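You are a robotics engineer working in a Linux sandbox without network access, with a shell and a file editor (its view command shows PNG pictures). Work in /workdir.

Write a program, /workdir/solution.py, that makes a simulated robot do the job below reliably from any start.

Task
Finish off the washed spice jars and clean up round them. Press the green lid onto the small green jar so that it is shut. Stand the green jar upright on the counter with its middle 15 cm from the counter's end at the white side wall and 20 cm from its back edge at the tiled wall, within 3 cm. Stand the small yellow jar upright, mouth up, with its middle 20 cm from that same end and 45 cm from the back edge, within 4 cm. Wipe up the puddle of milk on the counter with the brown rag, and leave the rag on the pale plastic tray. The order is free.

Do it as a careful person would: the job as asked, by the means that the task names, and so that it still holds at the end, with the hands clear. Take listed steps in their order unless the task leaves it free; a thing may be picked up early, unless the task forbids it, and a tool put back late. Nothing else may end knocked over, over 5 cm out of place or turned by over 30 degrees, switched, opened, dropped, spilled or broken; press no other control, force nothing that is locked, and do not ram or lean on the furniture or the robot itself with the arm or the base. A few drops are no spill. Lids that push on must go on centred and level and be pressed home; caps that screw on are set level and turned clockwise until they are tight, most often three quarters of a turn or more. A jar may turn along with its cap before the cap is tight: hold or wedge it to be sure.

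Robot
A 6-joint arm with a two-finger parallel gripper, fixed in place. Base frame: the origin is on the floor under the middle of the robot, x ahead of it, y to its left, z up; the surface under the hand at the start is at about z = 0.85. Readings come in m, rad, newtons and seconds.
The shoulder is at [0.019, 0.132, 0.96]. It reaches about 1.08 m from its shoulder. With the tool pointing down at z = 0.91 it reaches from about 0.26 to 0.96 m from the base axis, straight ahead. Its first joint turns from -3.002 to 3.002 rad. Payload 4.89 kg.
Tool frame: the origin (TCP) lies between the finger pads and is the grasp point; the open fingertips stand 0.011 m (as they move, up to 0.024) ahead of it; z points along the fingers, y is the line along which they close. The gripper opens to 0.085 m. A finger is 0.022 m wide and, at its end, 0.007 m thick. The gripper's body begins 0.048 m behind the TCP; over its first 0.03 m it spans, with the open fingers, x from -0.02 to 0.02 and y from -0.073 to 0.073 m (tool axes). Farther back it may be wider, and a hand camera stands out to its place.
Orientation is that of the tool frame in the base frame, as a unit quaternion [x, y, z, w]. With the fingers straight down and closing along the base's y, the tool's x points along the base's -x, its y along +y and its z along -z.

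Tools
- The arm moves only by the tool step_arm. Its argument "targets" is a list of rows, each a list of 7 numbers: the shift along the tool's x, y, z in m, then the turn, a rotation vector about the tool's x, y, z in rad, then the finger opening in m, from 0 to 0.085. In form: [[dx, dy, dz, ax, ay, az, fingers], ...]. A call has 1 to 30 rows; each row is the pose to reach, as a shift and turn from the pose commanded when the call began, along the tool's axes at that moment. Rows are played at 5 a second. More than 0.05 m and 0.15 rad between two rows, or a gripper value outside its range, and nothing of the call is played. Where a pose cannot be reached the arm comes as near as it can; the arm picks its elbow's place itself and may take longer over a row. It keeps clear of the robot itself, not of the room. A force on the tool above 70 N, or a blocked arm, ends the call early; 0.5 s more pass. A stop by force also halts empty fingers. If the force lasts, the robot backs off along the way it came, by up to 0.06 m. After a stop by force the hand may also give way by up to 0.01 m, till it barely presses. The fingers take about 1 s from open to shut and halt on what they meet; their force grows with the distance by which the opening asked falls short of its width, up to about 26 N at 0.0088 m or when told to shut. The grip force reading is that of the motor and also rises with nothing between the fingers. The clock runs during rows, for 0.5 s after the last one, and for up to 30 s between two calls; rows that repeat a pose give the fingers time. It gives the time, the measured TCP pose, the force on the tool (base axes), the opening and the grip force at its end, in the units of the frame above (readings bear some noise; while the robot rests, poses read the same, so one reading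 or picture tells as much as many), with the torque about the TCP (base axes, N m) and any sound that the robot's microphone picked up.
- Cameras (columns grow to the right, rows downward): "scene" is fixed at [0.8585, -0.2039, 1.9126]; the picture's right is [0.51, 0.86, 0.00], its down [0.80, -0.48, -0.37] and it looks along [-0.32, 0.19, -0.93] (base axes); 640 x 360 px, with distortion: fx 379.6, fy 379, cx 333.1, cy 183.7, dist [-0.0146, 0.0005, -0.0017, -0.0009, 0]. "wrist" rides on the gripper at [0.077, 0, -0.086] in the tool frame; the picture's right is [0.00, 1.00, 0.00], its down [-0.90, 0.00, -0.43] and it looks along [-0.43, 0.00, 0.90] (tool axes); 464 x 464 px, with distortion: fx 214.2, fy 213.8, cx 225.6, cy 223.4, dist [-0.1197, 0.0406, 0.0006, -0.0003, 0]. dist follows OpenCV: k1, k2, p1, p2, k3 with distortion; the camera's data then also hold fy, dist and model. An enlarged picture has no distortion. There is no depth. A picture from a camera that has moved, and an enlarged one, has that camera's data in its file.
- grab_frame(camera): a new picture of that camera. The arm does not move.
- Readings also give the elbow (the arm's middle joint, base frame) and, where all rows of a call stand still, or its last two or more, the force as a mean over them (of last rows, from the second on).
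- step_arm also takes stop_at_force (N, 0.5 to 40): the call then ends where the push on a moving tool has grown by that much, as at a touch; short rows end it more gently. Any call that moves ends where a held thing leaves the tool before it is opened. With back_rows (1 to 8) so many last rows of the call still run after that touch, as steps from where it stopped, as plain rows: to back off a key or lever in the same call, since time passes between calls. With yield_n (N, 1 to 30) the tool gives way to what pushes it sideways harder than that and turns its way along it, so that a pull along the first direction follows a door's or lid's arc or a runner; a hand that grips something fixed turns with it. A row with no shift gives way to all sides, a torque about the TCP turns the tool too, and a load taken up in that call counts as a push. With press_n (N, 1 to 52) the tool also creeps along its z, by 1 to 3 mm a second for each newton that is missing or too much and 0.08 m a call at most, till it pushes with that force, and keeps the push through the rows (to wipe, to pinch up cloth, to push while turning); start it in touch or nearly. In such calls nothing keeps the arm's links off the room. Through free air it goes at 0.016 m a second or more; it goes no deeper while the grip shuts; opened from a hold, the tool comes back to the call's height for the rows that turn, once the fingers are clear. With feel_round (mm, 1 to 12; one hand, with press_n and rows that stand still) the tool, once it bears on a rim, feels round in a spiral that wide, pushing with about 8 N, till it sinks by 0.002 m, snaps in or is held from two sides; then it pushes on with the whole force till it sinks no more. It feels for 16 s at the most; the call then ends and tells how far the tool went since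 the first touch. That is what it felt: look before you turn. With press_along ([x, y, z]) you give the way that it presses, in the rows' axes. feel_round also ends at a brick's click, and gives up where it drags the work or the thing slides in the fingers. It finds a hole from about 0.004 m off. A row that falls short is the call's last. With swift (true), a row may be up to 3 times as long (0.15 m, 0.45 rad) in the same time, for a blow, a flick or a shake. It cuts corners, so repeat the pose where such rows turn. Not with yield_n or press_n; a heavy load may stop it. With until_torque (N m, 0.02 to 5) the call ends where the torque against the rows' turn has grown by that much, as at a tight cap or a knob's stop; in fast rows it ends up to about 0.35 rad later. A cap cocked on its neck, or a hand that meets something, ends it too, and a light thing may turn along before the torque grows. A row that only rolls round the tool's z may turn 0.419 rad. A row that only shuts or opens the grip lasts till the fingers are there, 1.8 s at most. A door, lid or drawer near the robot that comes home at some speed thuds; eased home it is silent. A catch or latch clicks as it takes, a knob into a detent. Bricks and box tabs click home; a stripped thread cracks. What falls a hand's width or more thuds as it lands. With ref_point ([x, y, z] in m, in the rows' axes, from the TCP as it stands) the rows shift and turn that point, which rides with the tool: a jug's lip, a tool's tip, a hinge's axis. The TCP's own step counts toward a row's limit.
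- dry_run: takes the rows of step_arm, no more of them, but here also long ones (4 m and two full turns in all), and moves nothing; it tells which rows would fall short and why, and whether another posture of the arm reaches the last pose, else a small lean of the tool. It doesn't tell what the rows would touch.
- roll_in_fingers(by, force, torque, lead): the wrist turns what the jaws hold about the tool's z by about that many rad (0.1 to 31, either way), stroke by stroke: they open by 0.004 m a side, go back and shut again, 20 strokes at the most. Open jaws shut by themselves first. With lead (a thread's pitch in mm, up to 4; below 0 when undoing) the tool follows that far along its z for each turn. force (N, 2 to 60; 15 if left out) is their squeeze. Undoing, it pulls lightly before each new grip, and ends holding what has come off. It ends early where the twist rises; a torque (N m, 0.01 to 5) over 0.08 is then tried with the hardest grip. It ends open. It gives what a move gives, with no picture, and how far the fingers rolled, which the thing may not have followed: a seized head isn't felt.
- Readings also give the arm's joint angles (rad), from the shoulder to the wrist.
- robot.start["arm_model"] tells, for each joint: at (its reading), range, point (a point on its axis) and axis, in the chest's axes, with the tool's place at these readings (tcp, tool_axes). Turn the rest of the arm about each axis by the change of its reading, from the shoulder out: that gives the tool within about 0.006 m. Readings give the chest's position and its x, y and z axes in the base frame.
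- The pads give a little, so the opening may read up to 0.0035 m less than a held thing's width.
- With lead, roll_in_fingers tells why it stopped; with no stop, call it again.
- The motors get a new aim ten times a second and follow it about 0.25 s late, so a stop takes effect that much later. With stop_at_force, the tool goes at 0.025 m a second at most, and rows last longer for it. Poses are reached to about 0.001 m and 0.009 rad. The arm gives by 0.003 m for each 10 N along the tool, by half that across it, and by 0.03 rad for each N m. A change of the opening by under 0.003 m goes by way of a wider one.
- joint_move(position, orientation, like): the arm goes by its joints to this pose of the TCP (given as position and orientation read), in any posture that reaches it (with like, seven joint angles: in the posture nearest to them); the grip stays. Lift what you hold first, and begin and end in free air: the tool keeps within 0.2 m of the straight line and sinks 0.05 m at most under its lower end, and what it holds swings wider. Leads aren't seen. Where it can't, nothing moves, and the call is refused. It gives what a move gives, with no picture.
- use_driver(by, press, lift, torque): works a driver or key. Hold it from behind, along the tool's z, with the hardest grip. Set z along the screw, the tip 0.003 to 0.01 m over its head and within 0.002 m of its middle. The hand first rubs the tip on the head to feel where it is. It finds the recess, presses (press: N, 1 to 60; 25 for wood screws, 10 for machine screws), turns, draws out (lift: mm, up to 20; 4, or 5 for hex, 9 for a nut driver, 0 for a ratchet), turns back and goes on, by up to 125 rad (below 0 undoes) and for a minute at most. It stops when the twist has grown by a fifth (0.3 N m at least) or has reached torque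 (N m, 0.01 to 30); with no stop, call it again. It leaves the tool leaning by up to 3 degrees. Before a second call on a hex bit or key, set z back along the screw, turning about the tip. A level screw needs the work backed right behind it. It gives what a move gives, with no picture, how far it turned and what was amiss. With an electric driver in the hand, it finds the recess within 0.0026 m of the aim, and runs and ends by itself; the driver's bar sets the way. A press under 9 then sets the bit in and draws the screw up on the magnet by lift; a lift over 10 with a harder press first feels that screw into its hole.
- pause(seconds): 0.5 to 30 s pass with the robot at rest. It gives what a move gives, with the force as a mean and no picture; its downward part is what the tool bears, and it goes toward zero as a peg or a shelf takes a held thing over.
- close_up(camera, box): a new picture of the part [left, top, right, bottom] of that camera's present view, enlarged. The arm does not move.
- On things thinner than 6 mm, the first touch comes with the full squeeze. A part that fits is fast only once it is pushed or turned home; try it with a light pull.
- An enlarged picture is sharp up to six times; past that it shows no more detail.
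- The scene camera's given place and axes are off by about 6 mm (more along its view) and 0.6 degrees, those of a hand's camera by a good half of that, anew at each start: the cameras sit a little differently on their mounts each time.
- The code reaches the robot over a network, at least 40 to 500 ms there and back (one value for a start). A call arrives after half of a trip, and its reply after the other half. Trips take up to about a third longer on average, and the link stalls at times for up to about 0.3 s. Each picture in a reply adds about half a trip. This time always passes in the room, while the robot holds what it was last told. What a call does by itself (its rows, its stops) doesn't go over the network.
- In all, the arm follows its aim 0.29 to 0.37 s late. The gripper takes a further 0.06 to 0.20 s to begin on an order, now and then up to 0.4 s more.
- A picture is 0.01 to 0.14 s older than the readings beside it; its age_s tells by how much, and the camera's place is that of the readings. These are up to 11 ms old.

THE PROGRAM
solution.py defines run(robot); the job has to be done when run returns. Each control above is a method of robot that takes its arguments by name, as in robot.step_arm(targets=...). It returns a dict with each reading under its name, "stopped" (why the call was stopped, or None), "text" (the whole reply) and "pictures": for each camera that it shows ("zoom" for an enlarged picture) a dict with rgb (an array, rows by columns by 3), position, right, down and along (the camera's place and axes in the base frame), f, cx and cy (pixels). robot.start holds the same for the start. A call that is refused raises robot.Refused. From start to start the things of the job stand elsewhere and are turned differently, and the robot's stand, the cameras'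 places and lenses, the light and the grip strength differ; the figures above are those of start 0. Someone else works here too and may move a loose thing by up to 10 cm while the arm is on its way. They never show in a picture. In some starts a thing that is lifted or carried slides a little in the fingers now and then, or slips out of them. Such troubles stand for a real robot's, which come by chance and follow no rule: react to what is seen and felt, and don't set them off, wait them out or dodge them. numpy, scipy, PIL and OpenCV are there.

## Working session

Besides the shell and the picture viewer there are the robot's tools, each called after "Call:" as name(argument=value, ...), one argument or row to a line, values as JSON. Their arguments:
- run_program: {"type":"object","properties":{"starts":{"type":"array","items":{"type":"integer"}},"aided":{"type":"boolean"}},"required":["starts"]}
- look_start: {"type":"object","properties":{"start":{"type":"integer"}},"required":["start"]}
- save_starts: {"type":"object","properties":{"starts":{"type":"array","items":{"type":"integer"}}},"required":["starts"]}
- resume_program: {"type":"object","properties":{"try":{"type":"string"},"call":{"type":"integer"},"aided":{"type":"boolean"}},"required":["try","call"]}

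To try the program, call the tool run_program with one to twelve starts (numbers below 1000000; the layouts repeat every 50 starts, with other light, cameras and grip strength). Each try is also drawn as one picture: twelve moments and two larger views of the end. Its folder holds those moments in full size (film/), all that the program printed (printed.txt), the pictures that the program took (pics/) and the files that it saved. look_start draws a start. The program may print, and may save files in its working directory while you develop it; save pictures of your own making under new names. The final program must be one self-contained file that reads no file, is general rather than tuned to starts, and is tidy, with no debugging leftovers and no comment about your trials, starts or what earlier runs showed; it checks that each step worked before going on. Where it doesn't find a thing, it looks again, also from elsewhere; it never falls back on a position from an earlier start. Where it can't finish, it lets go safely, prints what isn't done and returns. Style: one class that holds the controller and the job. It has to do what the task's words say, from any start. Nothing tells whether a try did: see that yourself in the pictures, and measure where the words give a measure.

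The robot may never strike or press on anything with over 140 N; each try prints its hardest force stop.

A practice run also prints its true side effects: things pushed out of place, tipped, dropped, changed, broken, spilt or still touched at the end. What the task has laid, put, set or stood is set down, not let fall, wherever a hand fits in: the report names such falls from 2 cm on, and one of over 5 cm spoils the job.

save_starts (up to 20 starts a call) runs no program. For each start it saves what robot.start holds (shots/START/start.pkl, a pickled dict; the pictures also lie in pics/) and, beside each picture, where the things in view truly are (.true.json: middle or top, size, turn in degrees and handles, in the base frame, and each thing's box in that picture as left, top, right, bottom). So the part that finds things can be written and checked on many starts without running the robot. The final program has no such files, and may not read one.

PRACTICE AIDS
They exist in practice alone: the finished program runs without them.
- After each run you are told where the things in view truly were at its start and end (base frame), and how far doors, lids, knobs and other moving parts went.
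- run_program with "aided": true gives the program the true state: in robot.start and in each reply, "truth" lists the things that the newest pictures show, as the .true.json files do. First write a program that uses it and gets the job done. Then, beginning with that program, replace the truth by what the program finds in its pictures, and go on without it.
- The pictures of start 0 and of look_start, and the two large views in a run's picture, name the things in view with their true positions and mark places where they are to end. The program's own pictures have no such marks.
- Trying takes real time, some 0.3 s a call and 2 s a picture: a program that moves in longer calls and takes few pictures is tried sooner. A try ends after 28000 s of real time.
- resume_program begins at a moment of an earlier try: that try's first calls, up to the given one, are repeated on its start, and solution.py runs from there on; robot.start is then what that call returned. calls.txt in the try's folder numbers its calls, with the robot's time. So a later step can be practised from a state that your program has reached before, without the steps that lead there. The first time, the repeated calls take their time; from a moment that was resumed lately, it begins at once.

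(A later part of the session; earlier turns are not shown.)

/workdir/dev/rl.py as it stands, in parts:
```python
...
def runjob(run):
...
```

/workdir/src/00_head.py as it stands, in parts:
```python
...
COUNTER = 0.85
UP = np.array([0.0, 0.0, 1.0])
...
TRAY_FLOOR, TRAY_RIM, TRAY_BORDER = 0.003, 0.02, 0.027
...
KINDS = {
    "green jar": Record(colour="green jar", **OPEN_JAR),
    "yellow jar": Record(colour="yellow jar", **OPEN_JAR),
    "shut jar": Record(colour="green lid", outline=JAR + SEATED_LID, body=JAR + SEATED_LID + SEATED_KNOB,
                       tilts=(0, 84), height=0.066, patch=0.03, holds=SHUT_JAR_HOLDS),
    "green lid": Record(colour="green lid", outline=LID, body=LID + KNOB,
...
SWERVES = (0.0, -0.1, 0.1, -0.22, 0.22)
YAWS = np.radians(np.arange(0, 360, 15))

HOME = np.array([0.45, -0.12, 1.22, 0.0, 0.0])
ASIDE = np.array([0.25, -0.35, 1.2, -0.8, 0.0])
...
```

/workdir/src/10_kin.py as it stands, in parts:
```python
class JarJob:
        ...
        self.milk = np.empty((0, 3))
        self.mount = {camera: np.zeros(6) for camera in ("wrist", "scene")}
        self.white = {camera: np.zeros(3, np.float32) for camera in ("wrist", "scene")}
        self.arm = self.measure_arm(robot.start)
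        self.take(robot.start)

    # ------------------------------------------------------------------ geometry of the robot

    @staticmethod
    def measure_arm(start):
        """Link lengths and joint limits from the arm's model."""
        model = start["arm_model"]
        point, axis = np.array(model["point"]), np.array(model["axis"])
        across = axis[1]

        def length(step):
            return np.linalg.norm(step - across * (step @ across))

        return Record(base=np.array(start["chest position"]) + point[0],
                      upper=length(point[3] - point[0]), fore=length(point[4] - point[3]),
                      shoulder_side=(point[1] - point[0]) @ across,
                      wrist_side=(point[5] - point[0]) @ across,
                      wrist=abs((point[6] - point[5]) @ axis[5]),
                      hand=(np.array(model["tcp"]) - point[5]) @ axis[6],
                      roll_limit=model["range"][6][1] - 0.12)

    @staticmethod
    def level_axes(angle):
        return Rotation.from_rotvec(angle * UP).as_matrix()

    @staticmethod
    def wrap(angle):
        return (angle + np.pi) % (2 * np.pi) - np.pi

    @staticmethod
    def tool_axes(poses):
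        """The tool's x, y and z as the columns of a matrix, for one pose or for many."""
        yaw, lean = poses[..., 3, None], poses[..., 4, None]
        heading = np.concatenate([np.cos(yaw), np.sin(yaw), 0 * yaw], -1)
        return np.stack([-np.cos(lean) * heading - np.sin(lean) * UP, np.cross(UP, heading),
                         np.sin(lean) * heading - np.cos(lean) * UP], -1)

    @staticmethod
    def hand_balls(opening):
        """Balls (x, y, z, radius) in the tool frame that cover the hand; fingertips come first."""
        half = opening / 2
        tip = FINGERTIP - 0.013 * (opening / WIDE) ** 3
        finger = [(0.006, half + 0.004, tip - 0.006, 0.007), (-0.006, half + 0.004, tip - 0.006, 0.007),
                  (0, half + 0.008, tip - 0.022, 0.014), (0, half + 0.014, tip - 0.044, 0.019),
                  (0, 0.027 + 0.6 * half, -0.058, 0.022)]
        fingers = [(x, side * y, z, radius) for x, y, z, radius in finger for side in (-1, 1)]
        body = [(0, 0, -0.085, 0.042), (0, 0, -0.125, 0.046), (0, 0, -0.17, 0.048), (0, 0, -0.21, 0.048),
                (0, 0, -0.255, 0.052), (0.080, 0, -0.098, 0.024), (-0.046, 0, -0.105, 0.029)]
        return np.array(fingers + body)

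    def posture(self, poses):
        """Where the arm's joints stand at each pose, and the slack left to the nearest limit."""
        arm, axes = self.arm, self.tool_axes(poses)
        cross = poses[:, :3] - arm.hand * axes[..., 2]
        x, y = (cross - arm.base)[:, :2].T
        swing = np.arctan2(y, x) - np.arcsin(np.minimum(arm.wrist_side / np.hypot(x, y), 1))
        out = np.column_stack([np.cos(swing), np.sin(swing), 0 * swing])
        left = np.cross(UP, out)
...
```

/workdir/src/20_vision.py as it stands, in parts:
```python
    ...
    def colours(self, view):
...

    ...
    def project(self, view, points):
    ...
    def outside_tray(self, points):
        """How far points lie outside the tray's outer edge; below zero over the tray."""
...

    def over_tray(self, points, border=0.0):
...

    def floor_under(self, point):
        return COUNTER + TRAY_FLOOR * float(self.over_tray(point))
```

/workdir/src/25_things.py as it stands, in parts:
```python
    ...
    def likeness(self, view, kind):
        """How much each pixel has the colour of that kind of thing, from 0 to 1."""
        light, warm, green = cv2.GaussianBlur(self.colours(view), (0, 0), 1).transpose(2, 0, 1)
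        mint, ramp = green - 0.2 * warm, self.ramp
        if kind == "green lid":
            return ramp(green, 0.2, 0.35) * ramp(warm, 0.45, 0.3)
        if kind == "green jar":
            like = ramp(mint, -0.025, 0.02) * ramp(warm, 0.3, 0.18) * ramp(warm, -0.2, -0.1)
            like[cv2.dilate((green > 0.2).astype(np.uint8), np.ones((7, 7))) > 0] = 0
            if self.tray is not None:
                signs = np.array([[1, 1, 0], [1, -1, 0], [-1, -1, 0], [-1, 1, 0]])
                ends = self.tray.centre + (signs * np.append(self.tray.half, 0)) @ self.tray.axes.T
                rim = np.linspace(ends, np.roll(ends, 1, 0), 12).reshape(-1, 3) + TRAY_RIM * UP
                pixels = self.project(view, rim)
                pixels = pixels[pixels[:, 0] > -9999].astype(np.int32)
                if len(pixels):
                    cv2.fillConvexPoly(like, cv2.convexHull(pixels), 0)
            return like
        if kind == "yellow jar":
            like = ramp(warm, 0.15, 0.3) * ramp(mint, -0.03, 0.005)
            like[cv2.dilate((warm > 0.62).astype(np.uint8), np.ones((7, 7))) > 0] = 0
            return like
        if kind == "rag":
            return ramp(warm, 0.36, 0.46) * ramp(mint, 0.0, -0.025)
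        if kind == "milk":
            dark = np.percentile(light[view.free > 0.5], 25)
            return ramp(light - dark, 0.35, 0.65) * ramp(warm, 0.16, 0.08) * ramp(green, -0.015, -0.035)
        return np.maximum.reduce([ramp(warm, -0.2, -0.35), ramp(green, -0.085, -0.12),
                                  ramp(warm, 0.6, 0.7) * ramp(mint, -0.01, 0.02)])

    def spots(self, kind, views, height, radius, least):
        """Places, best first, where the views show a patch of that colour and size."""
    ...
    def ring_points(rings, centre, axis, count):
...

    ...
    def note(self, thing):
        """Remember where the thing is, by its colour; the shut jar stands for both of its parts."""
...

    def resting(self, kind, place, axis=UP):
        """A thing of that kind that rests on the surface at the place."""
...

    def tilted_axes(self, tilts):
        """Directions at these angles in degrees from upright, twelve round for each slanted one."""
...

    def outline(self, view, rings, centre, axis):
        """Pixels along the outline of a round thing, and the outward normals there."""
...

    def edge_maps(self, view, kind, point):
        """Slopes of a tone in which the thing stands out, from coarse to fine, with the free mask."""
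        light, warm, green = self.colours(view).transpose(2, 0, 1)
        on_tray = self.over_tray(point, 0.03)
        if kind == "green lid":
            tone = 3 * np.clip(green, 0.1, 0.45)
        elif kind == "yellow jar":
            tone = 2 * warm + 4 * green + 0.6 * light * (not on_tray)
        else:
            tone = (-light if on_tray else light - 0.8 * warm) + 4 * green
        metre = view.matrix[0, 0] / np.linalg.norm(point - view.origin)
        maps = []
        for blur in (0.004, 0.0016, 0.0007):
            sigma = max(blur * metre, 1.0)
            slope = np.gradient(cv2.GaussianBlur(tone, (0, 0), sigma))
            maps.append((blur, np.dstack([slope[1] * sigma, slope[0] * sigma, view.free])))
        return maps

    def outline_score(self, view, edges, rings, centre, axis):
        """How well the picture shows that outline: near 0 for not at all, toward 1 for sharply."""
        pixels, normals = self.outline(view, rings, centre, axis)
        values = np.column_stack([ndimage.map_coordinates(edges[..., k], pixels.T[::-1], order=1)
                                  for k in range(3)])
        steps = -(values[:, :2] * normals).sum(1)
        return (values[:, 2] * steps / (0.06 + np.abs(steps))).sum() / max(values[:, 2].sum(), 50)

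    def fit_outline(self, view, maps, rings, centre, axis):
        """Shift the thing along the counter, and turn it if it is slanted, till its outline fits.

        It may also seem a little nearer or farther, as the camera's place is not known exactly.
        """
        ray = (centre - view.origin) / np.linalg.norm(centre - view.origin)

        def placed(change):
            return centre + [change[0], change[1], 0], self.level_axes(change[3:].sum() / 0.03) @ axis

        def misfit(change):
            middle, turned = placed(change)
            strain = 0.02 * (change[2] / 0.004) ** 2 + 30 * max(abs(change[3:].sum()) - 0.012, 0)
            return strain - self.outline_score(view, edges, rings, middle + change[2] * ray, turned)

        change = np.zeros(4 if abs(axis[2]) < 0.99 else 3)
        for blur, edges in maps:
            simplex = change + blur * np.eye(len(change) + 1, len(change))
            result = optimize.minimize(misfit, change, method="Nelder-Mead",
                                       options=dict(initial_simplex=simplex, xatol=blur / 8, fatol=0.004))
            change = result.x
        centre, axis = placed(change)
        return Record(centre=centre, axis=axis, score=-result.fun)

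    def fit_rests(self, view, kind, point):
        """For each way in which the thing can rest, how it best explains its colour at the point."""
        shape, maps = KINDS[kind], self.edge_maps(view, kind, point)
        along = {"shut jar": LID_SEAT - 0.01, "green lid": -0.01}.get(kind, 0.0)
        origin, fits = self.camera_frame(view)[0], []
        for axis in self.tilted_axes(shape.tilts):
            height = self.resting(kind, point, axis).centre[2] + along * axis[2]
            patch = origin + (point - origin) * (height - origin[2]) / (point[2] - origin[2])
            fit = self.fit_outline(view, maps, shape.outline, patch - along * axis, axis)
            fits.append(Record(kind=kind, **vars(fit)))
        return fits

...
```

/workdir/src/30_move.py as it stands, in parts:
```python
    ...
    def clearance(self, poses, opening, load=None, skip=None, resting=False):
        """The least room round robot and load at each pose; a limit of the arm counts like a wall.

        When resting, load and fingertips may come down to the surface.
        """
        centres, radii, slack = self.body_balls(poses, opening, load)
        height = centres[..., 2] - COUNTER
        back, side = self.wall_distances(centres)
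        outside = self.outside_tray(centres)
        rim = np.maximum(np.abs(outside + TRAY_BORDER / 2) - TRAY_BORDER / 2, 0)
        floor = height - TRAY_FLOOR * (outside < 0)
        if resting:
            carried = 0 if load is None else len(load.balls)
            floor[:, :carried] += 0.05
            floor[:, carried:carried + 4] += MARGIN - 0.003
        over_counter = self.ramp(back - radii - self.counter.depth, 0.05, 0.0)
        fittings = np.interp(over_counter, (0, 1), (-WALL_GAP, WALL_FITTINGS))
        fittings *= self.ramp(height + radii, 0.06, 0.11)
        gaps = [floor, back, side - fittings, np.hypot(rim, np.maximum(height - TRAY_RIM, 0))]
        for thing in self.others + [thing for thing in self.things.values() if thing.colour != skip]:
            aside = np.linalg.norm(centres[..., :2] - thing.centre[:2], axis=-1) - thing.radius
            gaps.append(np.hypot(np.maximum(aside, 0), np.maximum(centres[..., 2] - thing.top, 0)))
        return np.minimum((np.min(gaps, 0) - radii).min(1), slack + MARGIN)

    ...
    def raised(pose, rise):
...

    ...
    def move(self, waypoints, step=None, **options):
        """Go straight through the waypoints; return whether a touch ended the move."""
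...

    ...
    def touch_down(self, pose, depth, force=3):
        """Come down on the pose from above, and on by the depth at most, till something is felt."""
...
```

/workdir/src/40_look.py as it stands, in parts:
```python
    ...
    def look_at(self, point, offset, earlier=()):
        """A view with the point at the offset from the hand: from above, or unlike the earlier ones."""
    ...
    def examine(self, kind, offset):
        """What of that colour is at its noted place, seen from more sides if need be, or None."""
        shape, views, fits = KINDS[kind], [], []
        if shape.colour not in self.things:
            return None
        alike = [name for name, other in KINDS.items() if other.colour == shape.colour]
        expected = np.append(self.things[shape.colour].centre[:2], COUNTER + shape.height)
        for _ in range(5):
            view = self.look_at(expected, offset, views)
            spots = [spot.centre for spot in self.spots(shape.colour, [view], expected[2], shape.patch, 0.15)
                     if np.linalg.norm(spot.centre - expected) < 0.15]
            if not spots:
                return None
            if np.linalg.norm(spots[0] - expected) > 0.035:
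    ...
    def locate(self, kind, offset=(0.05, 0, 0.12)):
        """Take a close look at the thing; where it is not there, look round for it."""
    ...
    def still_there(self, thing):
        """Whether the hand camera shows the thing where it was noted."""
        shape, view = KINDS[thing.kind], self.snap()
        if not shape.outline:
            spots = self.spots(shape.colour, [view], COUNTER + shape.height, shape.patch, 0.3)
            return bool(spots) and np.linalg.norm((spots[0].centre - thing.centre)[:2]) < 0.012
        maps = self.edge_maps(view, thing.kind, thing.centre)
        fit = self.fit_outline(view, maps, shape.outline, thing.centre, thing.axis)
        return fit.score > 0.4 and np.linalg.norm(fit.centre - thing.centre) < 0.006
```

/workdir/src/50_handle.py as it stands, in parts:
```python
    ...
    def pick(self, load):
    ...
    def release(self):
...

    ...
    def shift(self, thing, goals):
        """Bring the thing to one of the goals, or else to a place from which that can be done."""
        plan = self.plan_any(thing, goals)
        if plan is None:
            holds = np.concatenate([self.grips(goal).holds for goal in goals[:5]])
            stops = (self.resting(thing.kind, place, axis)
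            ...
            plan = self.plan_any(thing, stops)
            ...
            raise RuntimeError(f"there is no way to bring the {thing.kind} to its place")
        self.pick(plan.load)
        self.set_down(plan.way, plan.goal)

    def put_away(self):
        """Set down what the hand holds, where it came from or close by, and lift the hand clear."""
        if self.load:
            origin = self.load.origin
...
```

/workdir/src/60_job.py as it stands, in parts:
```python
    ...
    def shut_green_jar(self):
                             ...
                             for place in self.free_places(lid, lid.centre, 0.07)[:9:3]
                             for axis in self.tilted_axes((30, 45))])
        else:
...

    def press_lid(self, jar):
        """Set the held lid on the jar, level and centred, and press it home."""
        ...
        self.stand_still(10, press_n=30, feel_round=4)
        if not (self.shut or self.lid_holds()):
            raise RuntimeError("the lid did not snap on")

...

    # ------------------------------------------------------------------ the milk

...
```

View /workdir/view/m.png

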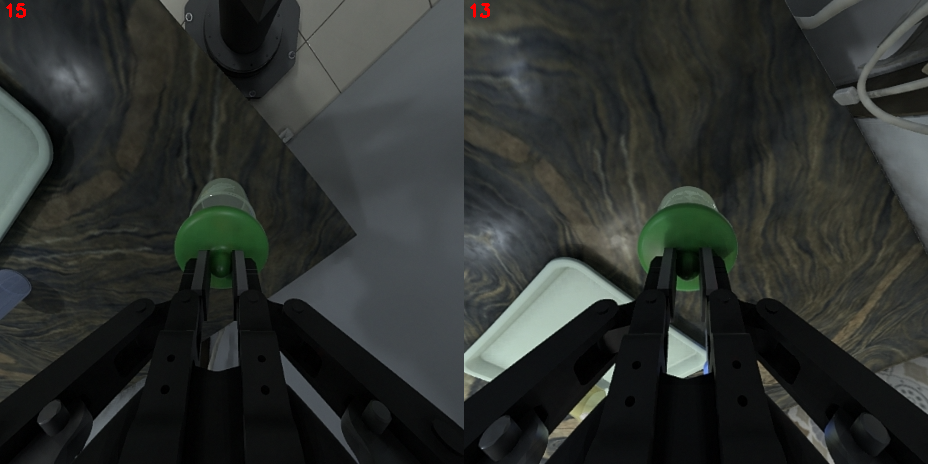

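```bash
cd /workdir && cp -r src /tmp/src_bak2 && python3 - <<'EOF'
def sub(path, old, new, n=1):
    s = open(path).read()
    assert s.count(old) == n, (path, old, s.count(old))
    open(path, "w").write(s.replace(old, new))
def between(path, a, b, new):
    s = open(path).read(); i, k = s.index(a), s.index(b)
    open(path, "w").write(s[:i] + new + s[k:])
H,K,V,T,M,LK,HD,J = ["src/"+f for f in "00_head.py 10_kin.py 20_vision.py 25_things.py 30_move.py 40_look.py 50_handle.py 60_job.py".split()]

sub(V, '''    def floor_under(self, point):''', '''    def outside_rim(self, points):
        """How far points lie from the tray's raised border, inside or outside of it."""
        return np.maximum(np.abs(self.outside_tray(points) + TRAY_BORDER / 2) - TRAY_BORDER / 2, 0)

    def tray_pixels(self, view):
        """Which pixels of the view have the tray behind them."""
        mask = np.zeros(view.free.shape, np.uint8)
        if self.tray is not None:
            signs = np.array([[1, 1, 0], [1, -1, 0], [-1, -1, 0], [-1, 1, 0]])
            ends = self.tray.centre + (signs * np.append(self.tray.half, 0)) @ self.tray.axes.T
            area = np.linspace(np.linspace(*ends[:2], 40), np.linspace(*ends[:1:-1], 40), 40).reshape(-1, 3)
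            pixels = self.project(view, area + TRAY_RIM * UP)
            pixels = pixels[pixels[:, 0] > -9999].astype(np.int32)
            if len(pixels):
                cv2.fillConvexPoly(mask, cv2.convexHull(pixels), 1)
        return mask > 0

    def floor_under(self, point):''')
between(T, "            if self.tray is not None:\n", '        if kind == "yellow jar":\n            like', "            return like * ~self.tray_pixels(view)\n")
between(T, "    def edge_maps", "    def outline_score", '''    def edge_maps(self, view, colour, point):
        """Slopes of a tone in which the thing stands out, from coarse to fine, with the free mask.

        The jars are clear: they look lighter than the counter behind them and darker than the tray.
        """
        light, warm, green = self.colours(view).transpose(2, 0, 1)
        if colour == "green lid":
            tones = [3 * np.clip(green, 0.1, 0.45)] * 2
        elif colour == "yellow jar":
            tones = [2 * warm + 4 * green + 0.6 * light, 2 * warm + 4 * green]
        else:
            tones = [4 * green + light - 0.8 * warm, 4 * green - light]
        metre, on_tray = view.matrix[0, 0] / np.linalg.norm(point - view.origin), self.tray_pixels(view)
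        maps = []
        for blur in BLURS:
            sigma = max(blur * metre, 1.0)
            slopes = [np.gradient(cv2.GaussianBlur(tone, (0, 0), sigma)) for tone in tones]
            down, right = sigma * np.where(on_tray, slopes[1], slopes[0])
            maps.append(np.dstack([right, down, view.free]))
        return maps

'''.replace("colour, point", "kind, point").replace('colour ==', 'kind =='))
between(T, "    def fit_outline", "    def fit_rests", '''    @staticmethod
    def descend(misfit, count):
        """Minimise the misfit of that many lengths, going from the coarse edge maps to the fine."""
        change = np.zeros(count)
        for level, blur in enumerate(BLURS):
            options = dict(initial_simplex=change + blur * np.eye(count + 1, count), xatol=blur / 8, fatol=0.004)
            result = optimize.minimize(misfit, change, (level,), "Nelder-Mead", options=options)
            change = result.x
        return change, result.fun

    def fit_outline(self, view, maps, kind, centre, axis):
        """Shift the thing along the counter, and turn it if it is slanted, till its outline fits.

        It may also seem a little nearer or farther, as the camera's place is not known exactly.
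        """
        ray = (centre - view.origin) / np.linalg.norm(centre - view.origin)

        def placed(change):
            return centre + [change[0], change[1], 0], self.level_axes(change[3:].sum() / 0.03) @ axis

        def misfit(change, level):
            middle, turned = placed(change)
            strain = 0.02 * (change[2] / 0.004) ** 2 + 30 * max(abs(change[3:].sum()) - 0.012, 0)
            return strain - self.outline_score(view, maps[level], kind, middle + change[2] * ray, turned)

        change, least = self.descend(misfit, 4 if abs(axis[2]) < 0.99 else 3)
        return Record(kind=kind, centre=placed(change)[0], axis=placed(change)[1], score=-least)

    def fit_propped(self, views, guess):
        """Shift and tilt the guess freely, above the surface, till its outline fits in all views."""
        maps = [self.edge_maps(view, guess.kind, guess.centre) for view in views]
        across = np.linalg.svd(guess.axis[None])[2][1:]

        def placed(change):
            return guess.centre + change[:3], cv2.Rodrigues(change[3:] @ across / 0.03)[0] @ guess.axis

        def misfit(change, level):
            centre, axis = placed(change)
            lowest = self.ring_points(KINDS[guess.kind].body, centre, axis, 12)[:, 2].min()
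            scores = [self.outline_score(view, edges[level], guess.kind, centre, axis)
                      for view, edges in zip(views, maps)]
            return 40 * max(COUNTER - 0.002 - lowest, 0) - np.mean(scores)

        change, least = self.descend(misfit, 5)
        return Record(kind=guess.kind, centre=placed(change)[0], axis=placed(change)[1], score=-least)

''')
sub(T, '''            fit = self.fit_outline(view, maps, shape.outline, patch - along * axis, axis)
            fits.append(Record(kind=kind, **vars(fit)))
''', '''            fits.append(self.fit_outline(view, maps, kind, patch - along * axis, axis))
''')
sub(T, "def outline_score(self, view, edges, rings, centre, axis):", "def outline_score(self, view, edges, kind, centre, axis):")
sub(T, "pixels, normals = self.outline(view, rings, centre, axis)", "pixels, normals = self.outline(view, KINDS[kind].outline, centre, axis)")
sub(H, "YAWS = np.radians(np.arange(0, 360, 15))\n", "YAWS = np.radians(np.arange(0, 360, 15))\nBLURS = (0.004, 0.0016, 0.0007)\n")
sub(LK, "self.fit_outline(view, maps, shape.outline, thing.centre, thing.axis)", "self.fit_outline(view, maps, thing.kind, thing.centre, thing.axis)")
sub(M, '''        outside = self.outside_tray(centres)
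        rim = np.maximum(np.abs(outside + TRAY_BORDER / 2) - TRAY_BORDER / 2, 0)
        floor = height - TRAY_FLOOR * (outside < 0)
''', '''        floor = height - TRAY_FLOOR * self.over_tray(centres)
        rim = np.hypot(self.outside_rim(centres), np.maximum(height - TRAY_RIM, 0))
''')
sub(M, "side - fittings, np.hypot(rim, np.maximum(height - TRAY_RIM, 0))]", "side - fittings, rim]")

between(J, "            self.pick(plan.load)\n            self.note(self.resting(\"green jar\"", "    def press_lid", '''            self.pick(plan.load)
            jar = self.note(self.resting("green jar", jar.centre))
            self.press_lid(jar if sits_loose else self.locate("green jar", (0.07, 0, 0.09)))
        return False

''')
between(J, "        if not (self.shut or self.lid_holds()):", "    # ------------------------------------------------------------------ the milk", '''        self.shut = self.shut or self.lid_holds()
        if not self.shut:
            raise RuntimeError("the lid did not snap on")
        self.note(self.resting("shut jar", self.pose[:3]))
        self.release()

    def lid_holds(self):
        """Lift the lid aside and see whether the jar has come along; if so, set it down again."""
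        pressed, below = self.pose, self.resting("green jar", self.pose[:3]).centre
        self.move([self.raised(pressed, 0.1)], 0.006)
        view = self.look_at(below, (0.06, 0, 0.16))
        if self.fit_outline(view, self.edge_maps(view, "green jar", below), "green jar", below, UP).score > 0.5:
            return False
        self.move([self.raised(pressed, 0.1)])
        return self.touch_down(pressed, 0.004)

''')
sub(J, "self.tilted_axes((30, 45))", "self.tilted_axes((0, 30, 45))")
EOF
sed -n '/def examine/,/def locate/p' src/40_look.py
cat > /tmp/t.py <<'EOF'
import sys; sys.path.insert(0,'/workdir/dev')
from rl import *
for run,ks,kinds in (('016_start0',[25,27,29],['shut jar','green lid']),('016_start40',[12,14],['shut jar','green lid'])):
    j,view,d=runjob(run); vs=[view(k) for k in ks]
    tr=[t for t in vs[0].truth if t['name'] in('jar lid','spice jar')]; print([(t['name'],t['centre'],t.get('tilt')) for t in tr])
    fits=[]
    for k in ks:
        v=view(k-1); sp=j.spots('green lid',[v],0.85+(.066 if run[-2]=='t' else .012),0.03,0.15)[0].centre
        fits.append([f for n in kinds for f in j.fit_rests(view(k),n,sp)])
    sc=np.mean([[f.score for f in l] for l in fits],0); t=time.time()
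    for i in np.argsort(-sc)[:8]:
        g=fits[0][i]; f=j.fit_propped(vs,g); print(g.kind,'%.2f'%sc[i],g.axis.round(2),'->',f.centre,f.axis.round(2),'tilt %.0f'%np.degrees(np.arccos(f.axis[2])),'%.3f'%f.score)
    print(time.time()-t)
EOF
python3 /tmp/t.py
```

```text
    def examine(self, kind, offset):
        """What of that colour is at its noted place, seen from more sides if need be, or None."""
        shape, views, fits = KINDS[kind], [], []
        if shape.colour not in self.things:
            return None
        alike = [name for name, other in KINDS.items() if other.colour == shape.colour]
        expected = np.append(self.things[shape.colour].centre[:2], COUNTER + shape.height)
        for _ in range(5):
            view = self.look_at(expected, offset, views)
            spots = [spot.centre for spot in self.spots(shape.colour, [view], expected[2], shape.patch, 0.15)
                     if np.linalg.norm(spot.centre - expected) < 0.15]
            if not spots:
                return None
            if np.linalg.norm(spots[0] - expected) > 0.035:
                expected, views, fits = spots[0], [], []
                self.note(self.resting(self.things[shape.colour].kind, expected))
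                continue
            if not shape.outline:
                return self.resting(kind, spots[0])
            views.append(view)
            close = self.enlarge(view, spots[0], 0.08)
            fits.append([fit for name in alike for fit in self.fit_rests(close, name, spots[0])])
            scores = np.mean([[fit.score for fit in look] for look in fits], 0)
            best = fits[0][scores.argmax()]
            rival = max(score for score, fit in zip(scores, fits[0])
                        if fit.kind != best.kind or fit.axis @ best.axis < 0.85)
            if scores.max() > 0.5 and (scores.max() > rival + 0.1 or len(fits) == 3):
                return self.make_thing(best.kind, best.centre, best.axis)
            if len(fits) == 3:
                break
        return None

    def locate(self, kind, offset=(0.05, 0, 0.12)):
[('spice jar', [0.547, 0.012, 0.888], 65), ('spice jar', [0.705, -0.183, 0.879], 88), ('jar lid', [0.515, 0.032, 0.905], 65), ('jar lid', [0.688, 0.006, 0.867], 0), ('jar lid', [0.764, 0.111, 0.924], 0), ('spice jar', [0.764, 0.111, 0.882], 0)]
shut jar 0.43 [-0.84  0.54  0.1 ] -> [0.5493 0.0133 0.8894] [-0.72  0.5   0.48] tilt 61 0.502
shut jar 0.33 [0.53 0.84 0.1 ] -> [0.4919 0.0236 0.8851] [ 0.47  0.88 -0.02] tilt 91 0.186
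shut jar 0.30 [-0.83 -0.55  0.1 ] -> [0.5358 0.0231 0.8802] [-0.72 -0.7   0.01] tilt 89 0.253
shut jar 0.30 [ 0.86 -0.5   0.1 ] -> [0.5239 0.0245 0.8796] [ 0.93 -0.31  0.21] tilt 78 0.159
green lid 0.29 [-0.54  0.29 -0.79] -> [0.5211 0.0291 0.8907] [-0.65  0.39 -0.66] tilt 131 0.350
green lid 0.29 [ 0.51 -0.34 -0.79] -> [0.5344 0.0212 0.897 ] [ 0.76 -0.48 -0.44] tilt 116 0.702
shut jar 0.29 [0.75 0.65 0.1 ] -> [0.5053 0.0122 0.8855] [ 0.98  0.1  -0.19] tilt 101 0.170
green lid 0.28 [ 0.57 -0.24 -0.79] -> [0.5344 0.0212 0.897 ] [ 0.76 -0.48 -0.44] tilt 116 0.702
3.238051652908325
[('spice jar', [0.664, 0.16, 0.882], 0), ('spice jar', [0.813, -0.18, 0.879], 88), ('jar lid', [0.647, 0.091, 0.879], 30), ('jar lid', [0.796, 0.009, 0.867], 0), ('jar lid', [0.872, 0.114, 0.924], 0), ('spice jar', [0.872, 0.114, 0.882], 0)]
green lid 0.65 [ 0.25 -0.56 -0.79] -> [0.6519 0.0799 0.8606] [ 0.19 -0.46 -0.87] tilt 150 0.730
green lid 0.65 [ 0.24 -0.57 -0.79] -> [0.6519 0.0799 0.8606] [ 0.18 -0.46 -0.87] tilt 150 0.730
green lid 0.58 [ 0.37 -0.49 -0.79] -> [0.6519 0.0799 0.8606] [ 0.18 -0.46 -0.87] tilt 150 0.730
green lid 0.51 [0. 0. 1.] -> [0.6472 0.0913 0.8799] [-0.17  0.44  0.88] tilt 28 0.835
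green lid 0.43 [-0.08 -0.61 -0.79] -> [0.6519 0.0799 0.8606] [ 0.18 -0.46 -0.87] tilt 150 0.730
green lid 0.38 [-0.03  0.61 -0.79] -> [0.6496 0.0881 0.8627] [-0.01  0.35 -0.94] tilt 159 0.523
green lid 0.38 [-0.08  0.61 -0.79] -> [0.6496 0.0881 0.8627] [-0.01  0.35 -0.93] tilt 159 0.523
green lid 0.36 [-0.37  0.49 -0.79] -> [0.6519 0.0799 0.8605] [ 0.18 -0.46 -0.87] tilt 150 0.728
2.3952012062072754
```

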